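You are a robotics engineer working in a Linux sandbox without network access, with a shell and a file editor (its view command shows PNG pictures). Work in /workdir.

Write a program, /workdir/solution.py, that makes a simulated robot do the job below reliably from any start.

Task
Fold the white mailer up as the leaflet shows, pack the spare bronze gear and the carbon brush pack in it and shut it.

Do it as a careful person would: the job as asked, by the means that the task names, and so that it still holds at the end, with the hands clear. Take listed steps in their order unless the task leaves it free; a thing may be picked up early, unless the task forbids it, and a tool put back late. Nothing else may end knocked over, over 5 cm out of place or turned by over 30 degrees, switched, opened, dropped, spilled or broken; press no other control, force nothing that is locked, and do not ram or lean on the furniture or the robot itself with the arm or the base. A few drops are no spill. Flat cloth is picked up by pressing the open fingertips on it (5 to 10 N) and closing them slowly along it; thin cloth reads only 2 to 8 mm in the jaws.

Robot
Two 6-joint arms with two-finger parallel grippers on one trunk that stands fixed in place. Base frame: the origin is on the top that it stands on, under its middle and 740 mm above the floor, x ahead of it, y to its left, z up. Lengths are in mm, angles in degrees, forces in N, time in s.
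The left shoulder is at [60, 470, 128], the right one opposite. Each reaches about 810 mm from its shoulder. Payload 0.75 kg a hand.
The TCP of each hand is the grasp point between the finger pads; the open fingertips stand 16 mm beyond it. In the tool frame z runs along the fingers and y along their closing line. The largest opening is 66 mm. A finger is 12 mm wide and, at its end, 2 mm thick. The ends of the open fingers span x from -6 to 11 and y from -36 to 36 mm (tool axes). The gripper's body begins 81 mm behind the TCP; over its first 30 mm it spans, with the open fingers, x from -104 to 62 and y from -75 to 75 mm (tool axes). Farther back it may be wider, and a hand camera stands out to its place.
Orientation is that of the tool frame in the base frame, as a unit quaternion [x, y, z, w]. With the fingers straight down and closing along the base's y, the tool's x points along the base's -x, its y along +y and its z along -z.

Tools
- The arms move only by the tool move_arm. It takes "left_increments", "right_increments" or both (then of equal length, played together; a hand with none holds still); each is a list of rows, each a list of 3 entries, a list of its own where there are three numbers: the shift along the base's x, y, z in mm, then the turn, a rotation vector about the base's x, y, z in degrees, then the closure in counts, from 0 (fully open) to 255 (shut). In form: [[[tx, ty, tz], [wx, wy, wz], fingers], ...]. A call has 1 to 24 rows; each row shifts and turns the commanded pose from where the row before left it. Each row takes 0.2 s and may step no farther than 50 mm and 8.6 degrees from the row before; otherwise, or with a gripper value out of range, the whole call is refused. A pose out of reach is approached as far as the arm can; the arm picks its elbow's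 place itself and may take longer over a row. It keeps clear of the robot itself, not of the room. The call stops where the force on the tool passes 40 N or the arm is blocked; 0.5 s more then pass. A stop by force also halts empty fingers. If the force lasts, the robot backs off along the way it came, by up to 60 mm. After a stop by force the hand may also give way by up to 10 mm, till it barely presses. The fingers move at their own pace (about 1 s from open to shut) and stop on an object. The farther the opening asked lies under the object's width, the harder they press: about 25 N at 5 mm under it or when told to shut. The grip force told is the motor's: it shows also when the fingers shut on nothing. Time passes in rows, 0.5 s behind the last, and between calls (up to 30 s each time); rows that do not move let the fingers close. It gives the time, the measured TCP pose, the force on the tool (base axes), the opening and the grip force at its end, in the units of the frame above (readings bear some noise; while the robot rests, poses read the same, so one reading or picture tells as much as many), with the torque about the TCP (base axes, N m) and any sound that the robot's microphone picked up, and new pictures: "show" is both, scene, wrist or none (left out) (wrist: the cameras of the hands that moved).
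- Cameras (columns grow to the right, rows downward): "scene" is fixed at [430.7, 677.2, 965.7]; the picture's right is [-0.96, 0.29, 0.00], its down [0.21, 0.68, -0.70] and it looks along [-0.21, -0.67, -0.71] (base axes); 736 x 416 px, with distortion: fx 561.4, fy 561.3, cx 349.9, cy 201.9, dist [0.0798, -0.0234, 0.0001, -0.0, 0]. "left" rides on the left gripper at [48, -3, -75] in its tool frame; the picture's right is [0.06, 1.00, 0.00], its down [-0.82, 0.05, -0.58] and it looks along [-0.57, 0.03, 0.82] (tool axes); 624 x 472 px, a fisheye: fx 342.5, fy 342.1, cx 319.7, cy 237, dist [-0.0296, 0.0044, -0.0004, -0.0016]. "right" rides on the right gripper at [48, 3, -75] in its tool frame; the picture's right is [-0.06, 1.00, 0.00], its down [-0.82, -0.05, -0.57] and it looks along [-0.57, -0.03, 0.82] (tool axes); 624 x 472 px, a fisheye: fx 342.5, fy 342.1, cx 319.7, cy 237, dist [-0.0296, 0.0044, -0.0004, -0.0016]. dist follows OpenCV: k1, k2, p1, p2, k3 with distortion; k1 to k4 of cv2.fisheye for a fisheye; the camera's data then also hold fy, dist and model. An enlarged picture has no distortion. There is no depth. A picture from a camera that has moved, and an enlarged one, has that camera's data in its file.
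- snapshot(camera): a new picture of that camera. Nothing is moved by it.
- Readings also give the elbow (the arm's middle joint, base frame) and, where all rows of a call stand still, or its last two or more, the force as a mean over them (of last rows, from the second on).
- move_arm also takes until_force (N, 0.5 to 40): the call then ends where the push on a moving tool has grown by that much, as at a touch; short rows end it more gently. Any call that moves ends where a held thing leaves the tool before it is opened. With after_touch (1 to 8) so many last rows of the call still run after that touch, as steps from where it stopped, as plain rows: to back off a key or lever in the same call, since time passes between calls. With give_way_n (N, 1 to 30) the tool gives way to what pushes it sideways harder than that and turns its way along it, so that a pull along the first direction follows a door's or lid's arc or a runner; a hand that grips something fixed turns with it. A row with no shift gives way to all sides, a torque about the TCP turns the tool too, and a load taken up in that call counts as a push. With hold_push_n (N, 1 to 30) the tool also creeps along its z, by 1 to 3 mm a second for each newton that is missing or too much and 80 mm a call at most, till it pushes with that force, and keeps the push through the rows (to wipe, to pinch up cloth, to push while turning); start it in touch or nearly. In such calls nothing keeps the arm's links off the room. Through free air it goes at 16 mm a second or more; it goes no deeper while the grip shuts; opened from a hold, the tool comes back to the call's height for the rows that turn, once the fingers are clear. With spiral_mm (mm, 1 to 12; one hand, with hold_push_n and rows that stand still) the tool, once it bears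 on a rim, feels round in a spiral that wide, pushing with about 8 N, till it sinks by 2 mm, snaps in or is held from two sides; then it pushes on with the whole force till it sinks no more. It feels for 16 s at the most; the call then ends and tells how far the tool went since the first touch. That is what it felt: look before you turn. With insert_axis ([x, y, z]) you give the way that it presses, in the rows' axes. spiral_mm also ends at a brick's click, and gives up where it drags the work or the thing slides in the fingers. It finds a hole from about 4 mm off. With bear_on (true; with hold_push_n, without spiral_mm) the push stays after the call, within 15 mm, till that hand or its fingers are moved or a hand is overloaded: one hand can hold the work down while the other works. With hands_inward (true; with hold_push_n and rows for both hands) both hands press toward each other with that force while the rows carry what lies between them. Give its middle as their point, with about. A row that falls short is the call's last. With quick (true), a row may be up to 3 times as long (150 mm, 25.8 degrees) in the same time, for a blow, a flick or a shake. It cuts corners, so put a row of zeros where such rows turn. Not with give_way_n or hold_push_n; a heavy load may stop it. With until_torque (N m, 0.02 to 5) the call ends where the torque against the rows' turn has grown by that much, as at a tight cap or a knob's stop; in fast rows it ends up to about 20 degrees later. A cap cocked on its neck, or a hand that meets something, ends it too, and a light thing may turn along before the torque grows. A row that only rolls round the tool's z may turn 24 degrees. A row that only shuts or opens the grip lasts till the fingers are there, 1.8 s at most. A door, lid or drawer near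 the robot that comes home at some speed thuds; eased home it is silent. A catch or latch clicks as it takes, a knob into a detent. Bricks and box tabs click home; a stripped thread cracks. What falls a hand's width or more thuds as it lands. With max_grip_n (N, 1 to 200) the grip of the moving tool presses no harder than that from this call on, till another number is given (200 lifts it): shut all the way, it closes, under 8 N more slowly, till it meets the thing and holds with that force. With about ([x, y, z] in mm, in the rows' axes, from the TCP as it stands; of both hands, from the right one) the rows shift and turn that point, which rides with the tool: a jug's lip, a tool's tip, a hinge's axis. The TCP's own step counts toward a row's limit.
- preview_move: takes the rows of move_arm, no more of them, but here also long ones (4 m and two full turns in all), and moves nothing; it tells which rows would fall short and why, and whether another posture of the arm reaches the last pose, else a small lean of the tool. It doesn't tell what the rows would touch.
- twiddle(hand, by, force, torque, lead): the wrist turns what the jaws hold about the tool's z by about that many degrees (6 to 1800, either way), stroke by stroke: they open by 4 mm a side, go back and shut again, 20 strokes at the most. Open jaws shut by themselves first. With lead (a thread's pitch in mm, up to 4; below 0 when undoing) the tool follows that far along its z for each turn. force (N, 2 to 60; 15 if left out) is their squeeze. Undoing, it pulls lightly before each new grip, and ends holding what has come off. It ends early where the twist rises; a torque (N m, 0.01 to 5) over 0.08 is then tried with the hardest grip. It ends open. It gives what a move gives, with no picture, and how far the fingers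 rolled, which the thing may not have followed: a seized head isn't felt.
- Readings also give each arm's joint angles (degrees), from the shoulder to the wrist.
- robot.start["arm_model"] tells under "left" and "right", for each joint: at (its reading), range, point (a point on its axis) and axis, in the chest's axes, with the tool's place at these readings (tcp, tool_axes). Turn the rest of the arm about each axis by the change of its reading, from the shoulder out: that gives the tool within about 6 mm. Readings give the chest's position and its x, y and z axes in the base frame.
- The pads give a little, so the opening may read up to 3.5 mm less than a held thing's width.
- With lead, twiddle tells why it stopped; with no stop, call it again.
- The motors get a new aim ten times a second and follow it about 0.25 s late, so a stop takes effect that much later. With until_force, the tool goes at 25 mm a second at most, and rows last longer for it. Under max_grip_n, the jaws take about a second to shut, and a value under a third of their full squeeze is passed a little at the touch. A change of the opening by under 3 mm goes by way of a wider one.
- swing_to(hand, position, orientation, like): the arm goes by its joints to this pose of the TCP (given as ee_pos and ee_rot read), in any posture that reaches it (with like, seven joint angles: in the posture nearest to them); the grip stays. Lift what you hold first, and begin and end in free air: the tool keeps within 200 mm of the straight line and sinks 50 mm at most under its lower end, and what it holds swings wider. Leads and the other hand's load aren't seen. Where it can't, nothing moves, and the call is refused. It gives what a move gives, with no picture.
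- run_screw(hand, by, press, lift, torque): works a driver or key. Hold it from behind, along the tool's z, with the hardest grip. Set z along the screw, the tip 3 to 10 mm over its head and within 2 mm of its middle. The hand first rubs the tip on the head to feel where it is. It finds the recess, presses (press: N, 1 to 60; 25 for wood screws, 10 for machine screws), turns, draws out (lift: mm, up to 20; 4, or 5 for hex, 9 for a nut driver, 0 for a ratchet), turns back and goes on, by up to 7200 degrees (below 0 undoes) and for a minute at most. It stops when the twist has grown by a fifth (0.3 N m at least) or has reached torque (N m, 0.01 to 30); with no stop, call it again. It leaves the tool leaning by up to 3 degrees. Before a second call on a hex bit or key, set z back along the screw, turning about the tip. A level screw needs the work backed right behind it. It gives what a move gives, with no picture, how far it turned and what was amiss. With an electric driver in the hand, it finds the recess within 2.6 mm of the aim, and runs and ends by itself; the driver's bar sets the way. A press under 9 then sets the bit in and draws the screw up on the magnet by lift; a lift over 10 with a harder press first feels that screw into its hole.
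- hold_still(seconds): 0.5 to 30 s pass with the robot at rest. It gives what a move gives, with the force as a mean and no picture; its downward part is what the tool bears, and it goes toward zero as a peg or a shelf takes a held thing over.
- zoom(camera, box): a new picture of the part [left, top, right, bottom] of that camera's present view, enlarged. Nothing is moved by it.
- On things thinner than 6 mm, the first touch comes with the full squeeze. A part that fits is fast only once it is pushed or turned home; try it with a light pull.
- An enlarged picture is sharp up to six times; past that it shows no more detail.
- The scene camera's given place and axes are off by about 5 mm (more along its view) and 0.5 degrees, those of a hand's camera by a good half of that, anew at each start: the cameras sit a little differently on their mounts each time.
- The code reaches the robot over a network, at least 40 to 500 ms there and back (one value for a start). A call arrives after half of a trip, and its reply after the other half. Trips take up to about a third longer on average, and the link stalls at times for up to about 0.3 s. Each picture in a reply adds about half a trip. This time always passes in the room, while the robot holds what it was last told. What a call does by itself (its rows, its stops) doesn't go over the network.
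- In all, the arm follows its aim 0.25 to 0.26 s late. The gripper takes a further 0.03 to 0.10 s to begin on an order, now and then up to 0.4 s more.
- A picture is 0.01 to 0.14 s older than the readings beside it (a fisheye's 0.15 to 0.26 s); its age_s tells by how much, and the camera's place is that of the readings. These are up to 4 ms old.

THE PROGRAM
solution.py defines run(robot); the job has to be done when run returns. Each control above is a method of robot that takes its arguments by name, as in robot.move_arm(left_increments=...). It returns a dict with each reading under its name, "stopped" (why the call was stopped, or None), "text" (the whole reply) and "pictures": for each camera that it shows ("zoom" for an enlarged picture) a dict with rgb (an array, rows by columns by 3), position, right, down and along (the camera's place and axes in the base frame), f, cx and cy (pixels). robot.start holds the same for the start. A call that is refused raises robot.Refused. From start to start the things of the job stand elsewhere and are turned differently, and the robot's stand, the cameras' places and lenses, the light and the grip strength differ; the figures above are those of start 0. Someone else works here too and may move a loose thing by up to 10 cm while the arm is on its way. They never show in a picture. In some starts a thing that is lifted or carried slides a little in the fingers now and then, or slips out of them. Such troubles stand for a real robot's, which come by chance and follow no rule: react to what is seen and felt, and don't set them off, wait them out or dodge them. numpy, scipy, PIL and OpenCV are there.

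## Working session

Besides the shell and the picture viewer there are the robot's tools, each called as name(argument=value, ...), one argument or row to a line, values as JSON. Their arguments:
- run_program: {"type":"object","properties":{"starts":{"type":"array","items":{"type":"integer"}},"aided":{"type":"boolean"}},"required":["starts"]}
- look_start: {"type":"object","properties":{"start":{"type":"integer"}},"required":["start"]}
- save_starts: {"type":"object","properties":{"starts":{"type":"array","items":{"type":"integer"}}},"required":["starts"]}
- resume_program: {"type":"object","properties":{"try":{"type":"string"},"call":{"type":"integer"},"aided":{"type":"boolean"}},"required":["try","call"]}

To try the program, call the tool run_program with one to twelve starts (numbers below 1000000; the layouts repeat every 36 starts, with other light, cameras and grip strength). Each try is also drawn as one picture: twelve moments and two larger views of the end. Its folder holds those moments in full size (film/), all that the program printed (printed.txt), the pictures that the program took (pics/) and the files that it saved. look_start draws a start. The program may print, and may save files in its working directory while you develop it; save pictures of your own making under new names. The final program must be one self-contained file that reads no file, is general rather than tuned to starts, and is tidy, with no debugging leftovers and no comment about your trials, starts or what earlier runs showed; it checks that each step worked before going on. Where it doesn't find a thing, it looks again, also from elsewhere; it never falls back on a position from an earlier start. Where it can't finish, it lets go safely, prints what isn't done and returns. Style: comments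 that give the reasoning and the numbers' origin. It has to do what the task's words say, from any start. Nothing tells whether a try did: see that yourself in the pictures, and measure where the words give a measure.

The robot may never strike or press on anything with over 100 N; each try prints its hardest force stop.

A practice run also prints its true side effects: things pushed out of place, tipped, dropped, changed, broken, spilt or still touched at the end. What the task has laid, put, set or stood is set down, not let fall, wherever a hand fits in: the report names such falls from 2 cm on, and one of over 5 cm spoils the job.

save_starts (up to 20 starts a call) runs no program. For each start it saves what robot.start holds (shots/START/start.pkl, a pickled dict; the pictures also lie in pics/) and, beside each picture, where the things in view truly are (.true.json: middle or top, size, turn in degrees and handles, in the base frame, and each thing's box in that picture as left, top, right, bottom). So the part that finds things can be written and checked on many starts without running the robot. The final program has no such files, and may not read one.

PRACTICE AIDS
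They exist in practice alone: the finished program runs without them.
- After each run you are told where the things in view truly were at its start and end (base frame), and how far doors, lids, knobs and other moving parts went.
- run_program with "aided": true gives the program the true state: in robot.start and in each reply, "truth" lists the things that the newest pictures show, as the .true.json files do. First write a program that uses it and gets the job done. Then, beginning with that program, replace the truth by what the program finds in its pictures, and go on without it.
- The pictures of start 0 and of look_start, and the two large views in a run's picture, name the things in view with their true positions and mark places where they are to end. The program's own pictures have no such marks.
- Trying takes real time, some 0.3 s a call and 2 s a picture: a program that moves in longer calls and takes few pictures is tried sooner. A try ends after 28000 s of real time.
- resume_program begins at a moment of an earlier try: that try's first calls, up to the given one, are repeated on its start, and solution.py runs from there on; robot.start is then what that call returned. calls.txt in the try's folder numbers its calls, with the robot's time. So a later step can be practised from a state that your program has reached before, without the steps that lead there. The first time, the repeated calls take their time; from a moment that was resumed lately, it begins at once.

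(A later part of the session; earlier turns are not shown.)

```bash
cd /workdir; sed -n 279,320p runs/084_start232/log.txt | cut -c1-230; echo; grep -n "NOTE\|checkpoint" runs/084_start236/log.txt | cut -c1-200 | tail -22
```

```text
== checkpoint right_side_wall call 263 459s M(228,2) y89 back=81 front=88 be-=90 fe-=89 i-=100 o-=90 t-=80 be+=65 fe+=84
#264 462s/1062 L[174.2 -20.5  69.4] e[-0.9 -0.5  0.9] F[ 6  5 -1] | 
#265 465s/1066 R[-54.2   4.4  75.2] e[ 2.   0.9 -4.4] F[-7  6  3] w44.9 | 
#266 467s/1069 R[-60.    2.6  61.6] e[-3.9 -1.  -3. ] F[ 3 -2 23] w45.2 | M(228,2,3) y89 t1 i-=96 t-=83
#267 469s/1072 L[179.5 -24.5  21.4] e[ 0.7  0.5 -1.1] F[-1  0  5] | i-=94 t-=85 back=82
#269 match left 39/60 ok (225.8,4.8) y88.8 sd[1.2 1. ] front=87~0 back=84~0 lid=8~1 fe+=93~1 be+=86~1 w+=-12~1 fe-=90~0 be-=90~0 o-=89~0 t-=86~0 i-=93~0 w-=-20~1 | i-=92 t-=87
#270 471s/1079 L[172.2 -24.6  15.4] e[-1.6  0.4 -1.1] F[7 5 2] | t-=88
#271 472s/1082 L[174.3 -25.2   8.1] e[ 0.4 -0.2  1.1] F[ 2  1 11] | i-=90 back=82
#272 474s/1085 L[171.2 -26.1   8. ] e[ 4.3 -1.1  0.9] F[11  7  8] | M(228,2,3) y90 t1 t-=90
#273 476s/1089 L[167.6 -25.   15.9] e[1.3 0.  0.8] F[ 0  0 -9] | i-=89 t-=91 o+=3 t+=1 i+=1
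#274 479s/1097 L[123.  -24.2  62.1] e[ 4.3  0.8 -2.8] F[10  5  0] | M(228,1,2) y89 t0 i-=87 t-=92 o+=13 t+=39 i+=14
#275 481s/1101 L[180.  -24.6  23.7] e[1.2 0.4 1.2] F[-1 -1  5] | M(228,1,2) y89 t1 i-=86 t-=93 back=84 o+=1 t+=15 i+=1
   doubt outer+ top+ inner+ [0, 0, 2, 3, 3, 8] [  0  -4  -4 -10 -15 -13]
#277 match left 38/63 ok (224.0,3.2) y89.1 sd[1.1 1. ] front=87~0 back=84~0 lid=8~1 fe+=92~1 be+=86~1 o+=5~1 t+=7~4 i+=5~4 w+=-12~1 fe-=90~0 be-=90~0 o-=89~0 t-=86~0 i-=93~0 w-=-20~1 | 
#278 485s/1111 L[185.4 -25.6  23.9] e[ 1.7 -0.6  0.6] F[-6 -7 -4] | M(228,1,3) y89 t1 i-=84 t-=95
#279 487s/1117 L[158.1 -25.9  43.7] e[-1.4 -0.9  0.2] F[-1 -2 -9] | back=85 o+=6 t+=18 i+=3
#280 489s/1122 L[146.3 -22.7  29.7] e[-0.1 -0.7 -0.8] F[ 1 -2  5] w23.8 | M(228,0,3) y89 t1 o+=10 t+=26 i+=6
#281 490s/1124 L[154.6 -22.1  24.4] e[ 0.6 -0.1 -1.6] F[-1 -2  3] w13.9 | t+=23
#282 491s/1127 L[152.2 -21.4  25.4] e[-1.8  0.6 -0.6] F[-4 -2  2] w2.0 | M(227,1,3) y90 t1 o+=7 t+=31 i+=14
#283 494s/1135 L[102.8 -55.   75.2] e[ 29.9 -33.   -3.2] F[34  2  0] w4.1 | M(241,-9,15) y80 t9 t-=94 o-=91 be-=91 fe-=91 o+=24 t+=90 i+=-11 be+=68
== checkpoint gl call 283 494s M(241,-9) y80 back=84 front=88 be-=91 fe-=91 i-=85 o-=91 t-=94 be+=68 fe+=84 i+=-11 o+=24 t+=90
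#284 496s/1139 L[114.9 -29.2  62.8] e[ 1.7 -7.2 -2.9] F[17  4  2] w2.0 | M(230,-3,10) y87 t6 i-=86 be-=89 fe-=90 t+=89 i+=4 be+=70
#285 497s/1141 L[112.4 -27.4  56.8] e[ 0.1 -5.4 -8.4] F[21  4  1] w2.0 | M(229,-4,8) y88 t4 o+=26 t+=92
#286 497s/1143 L[110.3 -26.7  53.7] e[ -1.   -4.7 -11.5] F[25  4  2] w2.0 | M(229,-5,6) y88 t3 o+=28 t+=96 i+=1 be+=71
   r -3.7
#287 498s/1145 L[103. -21.  53.] e[ -8.2   1.  -12.3] F[19  2  6] w2.0 | M(226,-7,2) y89 t0 o+=41 t+=87 i+=-1 be+=78
   r -7.4
#288 499s/1147 L[102.4 -21.3  52.2] e[ -8.9   0.7 -13. ] F[12 -2  9] w2.0 | M(225,-7,2) y89 t0 t+=92 i+=-5
   r -8.4
== checkpoint hl call 288 499s M(225,-7) y89 back=84 front=88 be-=89 fe-=89 i-=85 o-=90 t-=94 be+=78 fe+=84 i+=-5 o+=41 t+=92
#289 501s/1152 L[113.7 -20.5  59. ] e[-3.8  1.5 -2.1] F[-16  -6  -4] w2.0 | M(225,-6,4) y89 t2 be-=91 fe-=91 o+=34 t+=65 i+=8
#290 503s/1156 L[ 99.5 -33.4 111.2] e[-1.3 -1.9 -1.5] F[11  6 -3] w62.6 | M(225,-6,3) y89 t1 i-=84 t-=95 be-=89 fe-=90 i+=1
#291 505s/1162 L[174.6 -22.7  63.5] e[ 0.6 -0.7  1.6] F[ 0 -1  5] w62.6 | M(225,-6,2) y89 t0 o-=90 o+=18 t+=50
#292 507s/1167 L[ 99.3 -22.9  55.8] e[ 1.8 -0.9 -1.5] F[9 5 3] w48.6 | o+=24 t+=90 i+=5
#293 509s/1170 L[ 75.5 -32.6  59.2] e[ 10.3 -10.6   3.1] F[22  6 14] w47.9 | M(229,-9,2) y87 t0 o-=90 be-=91 fe+=103 o+=40 t+=122 i+=-6 be+=103
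#294 510s/1175 L[ 71.8 -32.6  51.7] e[  7.4 -10.6   7.5] F[18  5 17] w44.5 | M(229,-9,2) y86 t0 fe+=110 o+=41 be+=108
#295 512s/1179 L[ 74.4 -32.8  47.4] e[  8.1 -10.8  15.6] F[26  9 26] w41.1 | M(229,-10,1) y86 t0 fe+=99 o+=38 t+=128 i+=-12 be+=99
== checkpoint ol call 295 512s M(229,-10) y86 back=85 front=88 be-=91 fe-=90 i-=85 o-=90 t-=95 be+=99 fe+=99 i+=-12 o+=38 t+=128
   ! stopped in row 2 (left hand): the force on the tool passed its limit at 40 N (the readings are from after the stop); the commanded pose is now the measured one
#296 513s/1181 L[ 74.8 -34.3  46.5] e[0. 0. 0.] F[-8 -5  2] w30.9 | M(229,-16,2) y86 t0 o-=90 be-=89 fe+=78 o+=25 t+=115 i+=5 be+=85
NOTE the left side wall stopped in row 2 (left hand): the force on the tool passed its limit at 40 N (the readings are from after the stop); the commanded pose is now the measured one
#297 514s/1184 L[ 73.8 -34.3  48.2] e[-1.   0.   1.7] F[-5 -3 -4] w29.9 | M(231,-18,2) y88 t0 fe+=73 o+=20 t+=113 be+=84

238:== checkpoint left_ears call 224 418s M(216,7) y92 back=68 front=75 be-=87 fe-=92 be+=84 fe+=88 flap=-3
258:== checkpoint gr call 244 465s M(218,7) y92 back=82 front=90 be-=91 fe-=92 o-=90 t-=15 be+=84 fe+=86 flap=-3
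271:== checkpoint hr call 251 471s M(218,7) y92 back=82 front=90 be-=87 fe-=92 i-=-40 o-=53 t-=118 be+=84 fe+=86 flap=-3
279:== checkpoint or call 258 484s M(218,7) y92 back=82 front=90 be-=95 fe-=92 i-=44 o-=90 t-=88 be+=83 fe+=85 flap=-3
282:== checkpoint pr call 260 486s M(218,7) y92 back=83 front=91 be-=89 fe-=90 i-=63 o-=89 t-=91 be+=80 fe+=84 flap=-3
296:== checkpoint right_side_wall call 273 503s M(223,7) y92 back=82 front=90 be-=89 fe-=89 i-=98 o-=90 t-=82 be+=77 fe+=85 flap=-3
316:== checkpoint gl call 293 538s M(224,6) y91 back=85 front=90 be-=90 fe-=90 i-=84 o-=90 t-=95 be+=89 fe+=89 i+=3 o+=90 t+=14 flap=-3
329:== checkpoint hl call 300 545s M(224,6) y91 back=85 front=90 be-=89 fe-=90 i-=84 o-=90 t-=95 be+=84 fe+=88 i+=-48 o+=54 t+=126 flap=-3
337:== checkpoint ol call 307 558s M(223,6) y91 back=85 front=90 be-=89 fe-=89 i-=84 o-=90 t-=95 be+=90 fe+=90 i+=32 o+=90 t+=98 flap=-3
340:== checkpoint pl call 309 560s M(224,6) y91 back=85 front=90 be-=89 fe-=89 i-=84 o-=90 t-=95 be+=90 fe+=90 i+=59 o+=90 t+=98 flap=-3
359:== checkpoint left_side_wall call 327 587s M(225,6) y91 back=85 front=88 be-=89 fe-=89 i-=84 o-=90 t-=95 be+=89 fe+=89 i+=84 o+=90 t+=95 flap=-3
394:== checkpoint gear call 368 643s M(227,7) y92 back=85 front=88 be-=89 fe-=89 i-=84 o-=90 t-=95 be+=89 fe+=89 i+=84 o+=90 t+=95 flap=-3
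415:== checkpoint brush_pack call 391 675s M(227,7) y92 back=85 front=88 be-=89 fe-=89 i-=84 o-=90 t-=95 be+=89 fe+=89 i+=84 o+=90 t+=95 flap=-3
426:== checkpoint f call 401 704s M(225,9) y92 back=85 front=88 be-=89 fe-=89 i-=84 w-=-8 o-=90 t-=95 lid=4 be+=89 fe+=89 i+=84 o+=90 t+=95 flap=65
430:NOTE the wings stopped in row 17 (right hand): the force on the tool passed its limit at 40 N (the readings are from after the stop); the commanded pose is now the measured one
443:== checkpoint wings call 414 729s M(242,32) y103 back=90 front=88 be-=89 fe-=89 i-=84 w-=47 o-=90 t-=95 be+=89 fe+=89 i+=84 o+=90 t+=95 flap=64
449:== checkpoint f call 419 749s M(236,29) y101 back=90 front=88 be-=89 fe-=89 i-=84 w-=47 o-=90 t-=95 be+=89 fe+=89 i+=84 o+=90 t+=95 flap=64
453:NOTE the wings a wing is not between the fingers
466:== checkpoint wings call 433 774s M(239,32) y102 back=91 front=88 be-=89 fe-=89 i-=84 w-=18 o-=90 t-=95 be+=89 fe+=89 i+=85 o+=90 t+=95 flap=64
472:== checkpoint f call 438 794s M(232,30) y100 back=91 front=88 be-=89 fe-=89 i-=84 w-=18 o-=90 t-=95 be+=89 fe+=89 i+=85 o+=90 t+=95 flap=63
476:NOTE the wings a wing is not between the fingers
489:== checkpoint wings call 452 818s M(236,33) y102 back=91 front=87 be-=89 fe-=89 i-=84 w-=18 o-=90 t-=95 be+=89 fe+=89 i+=85 o+=90 t+=95 flap=63
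```

```bash
cd /workdir; grep -n "NOTE\|checkpoint\|reach" runs/084_start251/log.txt | cut -c1-260 | tail -12; n=$(grep -n "out of reach" runs/084_start251/log.txt | head -1 | cut -d: -f1); sed -n $((n-10)),$((n+5))p runs/084_start251/log.txt | cut -c1-260
```

```text
278:== checkpoint pl call 253 511s M(221,4) y90 back=85 front=90 be-=89 fe-=89 i-=84 w-=-5 o-=90 t-=96 be+=90 fe+=90 i+=60 o+=90 t+=98
294:== checkpoint left_side_wall call 268 537s M(222,4) y90 back=86 front=85 be-=89 fe-=89 i-=84 w-=-5 o-=90 t-=95 be+=89 fe+=89 i+=84 o+=90 t+=95
315:== checkpoint gear call 291 578s M(223,4) y90 back=86 front=85 be-=89 fe-=89 i-=84 w-=-5 o-=90 t-=95 be+=89 fe+=89 i+=84 o+=90 t+=95
317:   ! right hand out of reach, approached as far as the arm can: row 7 (row 7: the arm would meet the robot's body; short by 3.0 mm and 0.0 degrees)
319:NOTE the brush pack a pose was out of reach
333:== checkpoint brush_pack call 308 607s M(223,4) y90 back=86 front=85 be-=89 fe-=89 i-=84 w-=-5 o-=90 t-=95 be+=89 fe+=89 i+=84 o+=90 t+=95
338:   ! right hand out of reach, approached as far as the arm can: row 9 (row 9: the arm would meet the robot's body; short by 8.0 mm and 1.0 degrees)
340:NOTE the brush pack a pose was out of reach
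354:== checkpoint brush_pack call 329 642s M(223,4) y90 back=86 front=85 be-=89 fe-=89 i-=84 w-=-5 o-=90 t-=95 be+=89 fe+=89 i+=84 o+=90 t+=95
359:   ! right hand out of reach, approached as far as the arm can: row 9 (row 9: the arm would meet the robot's body; short by 8.0 mm and 1.0 degrees)
361:NOTE the brush pack a pose was out of reach
375:== checkpoint brush_pack call 350 677s M(223,4) y90 back=86 front=85 be-=89 fe-=89 i-=84 w-=-5 o-=90 t-=95 be+=89 fe+=89 i+=84 o+=90 t+=95
#282 568s/1258 R[27.7 -5.4 94.8] e[ 0.7 -3.4  2.8] F[ 1  1 -7] w55.4 | 
#283 570s/1260 R[  1.1 -25.  100.1] e[1.1 0.  0.1] F[ 21 -11   2] | 
   spot right gear [224.  27.   0.] 0.99
#286 574s/1267 R[-150.8  -24.   102.2] e[-0.8  1.   2.2] F[11 -7  0] | 
#287 576s/1270 L[160.8 -19.8  94.4] e[ 0.8  0.2 -0.6] F[7 4 0] R[-160.   -20.6   94.3] e[ 0.  -0.6 -0.7] F[ 8 -6 -1] | 
#290 match left 117/145 ok (218.7,0.9) y89.4 sd[1.1 1. ] front=85~0 back=86~0 fe+=89~0 be+=90~0 o+=89~0 t+=86~0 i+=93~0 fe-=90~0 be-=90~0 o-=89~0 t-=86~0 i-=93~0 w-=-8~0 | 
#290 match right 102/144 ok (218.7,0.6) y89.5 sd[0.8 0.9] front=85~0 back=86~0 fe+=89~0 be+=90~0 o+=89~0 t+=86~0 i+=93~0 fe-=90~0 be-=90~0 o-=89~0 t-=86~0 i-=93~0 w-=-8~0 | 
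#291 see zoom | 
== checkpoint gear call 291 578s M(223,4) y90 back=86 front=85 be-=89 fe-=89 i-=84 w-=-5 o-=90 t-=95 be+=89 fe+=89 i+=84 o+=90 t+=95
#292 582s/1283 L[214.3 -19.8  95.1] e[-0.7  0.2  0.1] F[-7 -7 -1] R[-234.6  -23.7   98.7] e[ 0.4  1.3 -1.3] F[-7  7 -4] | 
   ! right hand out of reach, approached as far as the arm can: row 7 (row 7: the arm would meet the robot's body; short by 3.0 mm and 0.0 degrees)
#293 584s/1286 R[-359.7   80.3   74.6] e[0. 0. 0.] F[ 6 -5  0] | 
NOTE the brush pack a pose was out of reach
#294 585s/1287 L[215.  -19.5  95. ] e[ 0.2 -0.1  0.2] F[-4 -5  0] | 
#295 586s/1289 R[-360.3   80.6   74.3] e[-0.1  0.1 -0. ] F[ 6 -6  1] | 
#296 589s/1292 L[246.9 -19.  169. ] e[0.3 0.7 0.2] F[-2 -1 -6] | 
```

```bash
cd /workdir; sed -n 412,453p runs/084_start236/log.txt | cut -c1-230; echo; n=$(grep -n "checkpoint brush_pack" runs/084_start235/log.txt | head -1 | cut -d: -f1); sed -n $((n-3)),$((n+22))p runs/084_start235/log.txt | cut -c1-230
```

```text
#390 match left 93/166 BAD (231.4,6.4) y89.0 sd[2.3 2.3] front=85~0 back=89~0 fe+=89~1 be+=90~0 o+=89~0 t+=86~0 i+=93~0 fe-=89~0 be-=89~0 o-=89~0 t-=86~0 i-=93~0 | 
#390 match right 94/151 ok (231.1,5.6) y91.9 sd[1.1 1. ] front=85~0 back=89~0 fe+=90~1 be+=90~0 o+=90~0 t+=86~0 i+=93~0 fe-=89~0 be-=89~0 o-=89~0 t-=86~0 i-=93~0 | 
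#391 see zoom | 
== checkpoint brush_pack call 391 675s M(227,7) y92 back=85 front=88 be-=89 fe-=89 i-=84 o-=90 t-=95 be+=89 fe+=89 i+=84 o+=90 t+=95 flap=-3
#392 680s/1484 L[108.4  49.2 145.1] e[ 0.6 -0.1 -0.3] F[ 7  2 -1] w40.0 | 
#393 682s/1486 L[ 46.2  47.4 110.9] e[ 0.2 -1.9 -1.6] F[7 4 2] w40.0 | 
#394 684s/1488 L[ 45.2  49.  111.1] e[-0.8 -0.3 -1.4] F[5 1 0] w1.8 | M(226,8,2) y92 t0 lid=4
#395 685s/1490 L[ 45.9  49.1 110.8] e[-0.1 -0.2 -1.7] F[-9 -5 11] w1.8 | 
#396 690s/1502 R[-95.8  48.6 176.8] e[ 0.2  0.6 -1.6] F[ 1 -2  2] w39.8 | M(225,8,2) y92 t0
#397 691s/1506 R[-55.2  48.3 179.1] e[0.8 0.2 0.6] F[-7  2  2] w39.8 | 
#398 692s/1509 R[-53.8  50.5 179.2] e[2.2 2.5 0.7] F[-6  4  4] w1.8 | M(227,10,2) y93 t0 lid=5 flap=0
#399 697s/1523 R[-55.3  30.8 133.3] e[ 0.7 -1.8 -0.2] F[ 6 -2  3] w4.5 | M(225,8,3) y92 t2 lid=8 flap=122 w-=-14
#400 702s/1534 R[-102.1   23.9  161.9] e[-1.1 -1.  -0.3] F[ 7 -5 -6] w29.8 | M(225,9,2) y92 t0 lid=5 flap=65 w-=-8
#401 704s/1541 R[-166.1   13.3  150.2] e[-1.1 -1.7  0.2] F[ 4 -8 -4] w29.8 | 
== checkpoint f call 401 704s M(225,9) y92 back=85 front=88 be-=89 fe-=89 i-=84 w-=-8 o-=90 t-=95 lid=4 be+=89 fe+=89 i+=84 o+=90 t+=95 flap=65
#402 706s/1545 R[-112.    79.8  111.4] e[-0.5  0.5 -1.4] F[-8  2  0] w24.8 | w-=-4
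   ! stopped in row 17 (right hand): the force on the tool passed its limit at 40 N (the readings are from after the stop); the commanded pose is now the measured one
#403 710s/1556 R[-67.4  16.8 107.7] e[0. 0. 0.] F[ 3 -2 -1] w34.2 | M(235,21,2) y98 t0 lid=2 w-=85
NOTE the wings stopped in row 17 (right hand): the force on the tool passed its limit at 40 N (the readings are from after the stop); the commanded pose is now the measured one
#404 711s/1558 L[ 52.6  36.7 110.9] e[ 0.1  0.2 -0. ] F[ 1 -2 -6] w2.0 | M(236,21,2) y98 t0
#405 712s/1560 R[-67.5  19.9 108.3] e[0.3 2.3 1. ] F[ 3 -1 -5] w13.8 | M(237,21,2) y98 t0 w-=87
#406 714s/1565 L[114.9  44.9 159.2] e[-3.5  5.6  6.5] F[-8 -4 -1] w16.0 | M(238,30,2) y100 t0 back=90 lid=0 flap=64 w-=56
#407 719s/1576 L[188.3  46.4 160.4] e[-1.7  1.5  1.2] F[ 7  3 -3] w16.0 | 
#408 721s/1579 R[-131.9   21.   157.8] e[1.3 0.2 8. ] F[ 8 -5 -3] w27.0 | M(242,32,2) y103 t0 w-=47
#409 726s/1585 R[-188.6   20.7  162.4] e[ 1.4 -0.3  4.6] F[ 3 -3 -4] w27.0 | 
#410 728s/1587 L[158.5 -19.6  96.7] e[-1.5  0.4  1.7] F[3 3 2] R[-160.3  -18.3   94.2] e[-0.3  1.7 -0.8] F[1 0 4] | 
   doubt wing+ [0, -20, 0, 20, 40, 60, 80, 100] [   0  -46   -5  -51 -126 -124  -34 -122]
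   doubt wing- [0, -20, 0, 20, 40, 60, 80, 100] [-66 -56 -69 -45 -84   0 -79 -64]
#413 match left 100/154 ok (247.4,27.7) y99.6 sd[1.1 1. ] front=85~0 back=89~0 flap=65~4 fe+=89~0 be+=90~0 o+=89~0 t+=86~0 i+=93~0 fe-=89~0 be-=89~0 o-=89~0 t-=86~0 i-=93~0 w-=60~7 | 
#413 match right 105/150 ok (248.9,28.3) y100.2 sd[0.8 0.9] front=85~0 back=89~0 flap=65~4 fe+=89~0 be+=90~0 o+=89~0 t+=86~0 i+=93~0 fe-=89~0 be-=89~0 o-=89~0 t-=86~0 i-=93~0 w-=62~6 | 
#414 see zoom | 
== checkpoint wings call 414 729s M(242,32) y103 back=90 front=88 be-=89 fe-=89 i-=84 w-=47 o-=90 t-=95 be+=89 fe+=89 i+=84 o+=90 t+=95 flap=64
#415 740s/1608 L[108.8  49.6 144. ] e[ 1.   0.2 -1.3] F[6 2 0] w40.0 | 
#416 742s/1611 L[ 46.1  50.1 112.8] e[0.1 0.6 0.3] F[8 1 2] w40.0 | 
#417 743s/1613 L[ 45.3  50.5 113.2] e[-0.7  1.   0.7] F[7 0 1] w1.8 | M(237,29,2) y101 t0
#418 744s/1616 L[ 45.9  50.2 113. ] e[-0.1  0.8  0.5] F[-3  1 12] w1.8 | M(236,29,1) y101 t0
#419 749s/1626 R[-164.9   15.3  149.8] e[ 0.1  0.3 -0.2] F[ 1 -6 -4] | 
== checkpoint f call 419 749s M(236,29) y101 back=90 front=88 be-=89 fe-=89 i-=84 w-=47 o-=90 t-=95 be+=89 fe+=89 i+=84 o+=90 t+=95 flap=64
#420 751s/1631 R[-103.4   38.2  112.1] e[ 2.2 -0.8  0.2] F[-5  5  2] w33.8 | w-=54
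#421 754s/1639 R[-45.4  49.8 111.2] e[-2.1  4.2 -1.1] F[ 2 -2 -6] w10.5 | M(240,35,2) y103 t0 t+=95 back=91 w+=2 w-=7
#422 755s/1642 R[-46.   47.9 111.5] e[-2.7  2.3 -0.8] F[ 3 -4  0] w1.8 | M(239,34,1) y103 t0 lid=-1
NOTE the wings a wing is not between the fingers

#331 match left 97/156 ok (222.7,0.6) y89.3 sd[1. 1.] front=85~0 back=86~0 fe+=89~0 be+=90~0 o+=89~0 t+=86~0 i+=93~0 fe-=89~0 be-=89~0 o-=89~0 t-=86~0 i-=93~0 w-=-4~0 | 
#331 match right 98/146 ok (222.9,-0.1) y89.4 sd[0.8 0.9] front=84~0 back=86~0 fe+=89~0 be+=90~0 o+=89~0 t+=86~0 i+=93~0 fe-=89~0 be-=89~0 o-=89~0 t-=86~0 i-=93~0 w-=-4~0 | 
#332 see zoom | 
== checkpoint brush_pack call 332 709s M(224,-1) y90 back=86 front=85 be-=89 fe-=89 i-=84 w-=-3 o-=90 t-=95 be+=89 fe+=89 i+=84 o+=90 t+=95
#333 717s/1495 L[107.5  57.3 144.8] e[-0.3  0.4 -0.3] F[6 2 0] w40.5 | 
#334 719s/1498 L[ 46.4  55.5 110.5] e[ 0.4 -1.4 -1.7] F[7 4 2] w40.5 | 
#335 720s/1500 L[ 45.3  55.2 111. ] e[-0.7 -1.7 -1.2] F[4 2 1] w2.0 | M(221,-1,2) y90 t0 lid=3
#336 722s/1504 L[ 46.2  55.6 111.1] e[ 0.2 -1.3 -1.1] F[-9 -4 12] w1.9 | M(220,-1,2) y90 t0
#337 727s/1517 R[-96.3  62.1 176.4] e[-0.3  0.3 -1.7] F[ 1 -1  6] w40.0 | M(219,-1,2) y89 t0
#338 729s/1523 R[-55.8  62.  176.6] e[ 0.2  0.3 -1.4] F[-7  2  2] w40.0 | 
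#339 731s/1526 R[-55.1  62.8 176.2] e[ 0.9  1.  -1.9] F[-7  2  2] w1.9 | flap=-2
#340 736s/1542 R[-56.2  41.4 133.5] e[-0.2 -0.9 -1.1] F[ 2 -2  4] w3.1 | M(218,-1,2) y88 t1 lid=6 w-=-21 flap=127
#341 741s/1555 R[-101.1   37.2  165.6] e[-0.1  0.   1.6] F[ 8 -3 -6] w29.9 | M(218,-1,2) y89 t0 lid=4 w-=-10 flap=66
#342 744s/1563 R[-165.5   14.5  151.5] e[-0.5 -0.5  1.5] F[ 5 -7 -4] w29.9 | 
== checkpoint f call 342 744s M(218,-1) y89 back=85 front=85 be-=89 fe-=89 i-=84 w-=-10 o-=90 t-=95 lid=4 be+=89 fe+=89 i+=84 o+=90 t+=95 flap=66
#343 746s/1568 R[-111.2   90.7  110.8] e[-0.9  1.1  0.1] F[-8  1  1] w24.8 | w-=-7
#344 750s/1582 R[-44.5  51.1 110.6] e[-1.2 -2.  -2.3] F[-6  2  1] w12.6 | M(221,2,2) y91 t0 w-=163
#345 752s/1586 R[-43.9  53.5 110. ] e[-0.6  0.4 -3. ] F[-7 -1  3] w5.8 | M(221,2,1) y91 t0 w-=172
#346 756s/1595 L[129.9  56.9 157.3] e[ 0.  -0.   0.5] F[-9 -3 -1] w29.9 R[-43.7  53.3 110. ] e[ 0.2 -0.2 -0. ] F[ 0  0 16] w5.8 | 
== checkpoint v call 346 756s M(221,2) y91 back=85 front=85 be-=89 fe-=89 i-=85 w-=172 o-=90 t-=95 lid=5 be+=89 fe+=89 i+=84 o+=90 t+=95 flap=66
#347 758s/1601 L[111.6  87.7 109.6] e[ 0.5 -0.3 -1.2] F[6 3 2] w25.0 | 
#348 763s/1613 L[ 44.5  49.8 113.9] e[ 1.3 -3.3  0.9] F[0 0 4] w13.3 | M(223,1,2) y90 t0 w+=168
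#349 764s/1616 L[ 44.9  50.4 113. ] e[ 1.6 -2.7  0. ] F[ 6 -1  2] w6.1 | w+=172
#350 765s/1619 R[-44.1  52.4 110. ] e[-0.2 -0.4 -0.2] F[-4  2 -3] w6.0 | M(223,1,1) y90 t0
#351 768s/1626 L[136.1  31.7 114.3] e[ 0.1 -0.2  2. ] F[-9 -5 -4] w59.8 R[-135.3   32.1  111.9] e[ 0.7  0.2 -0.3] F[ 7 -5 -5] w59.8 | w+=97 w-=103
#352 773s/1632 L[149.1 -19.5 118.3] e[-0.9  0.5  3.3] F[ 0  0 -6] R[-148.4  -20.8  117.1] e[ 1.6 -0.8  2.1] F[ 2 -2 -4] | 
```

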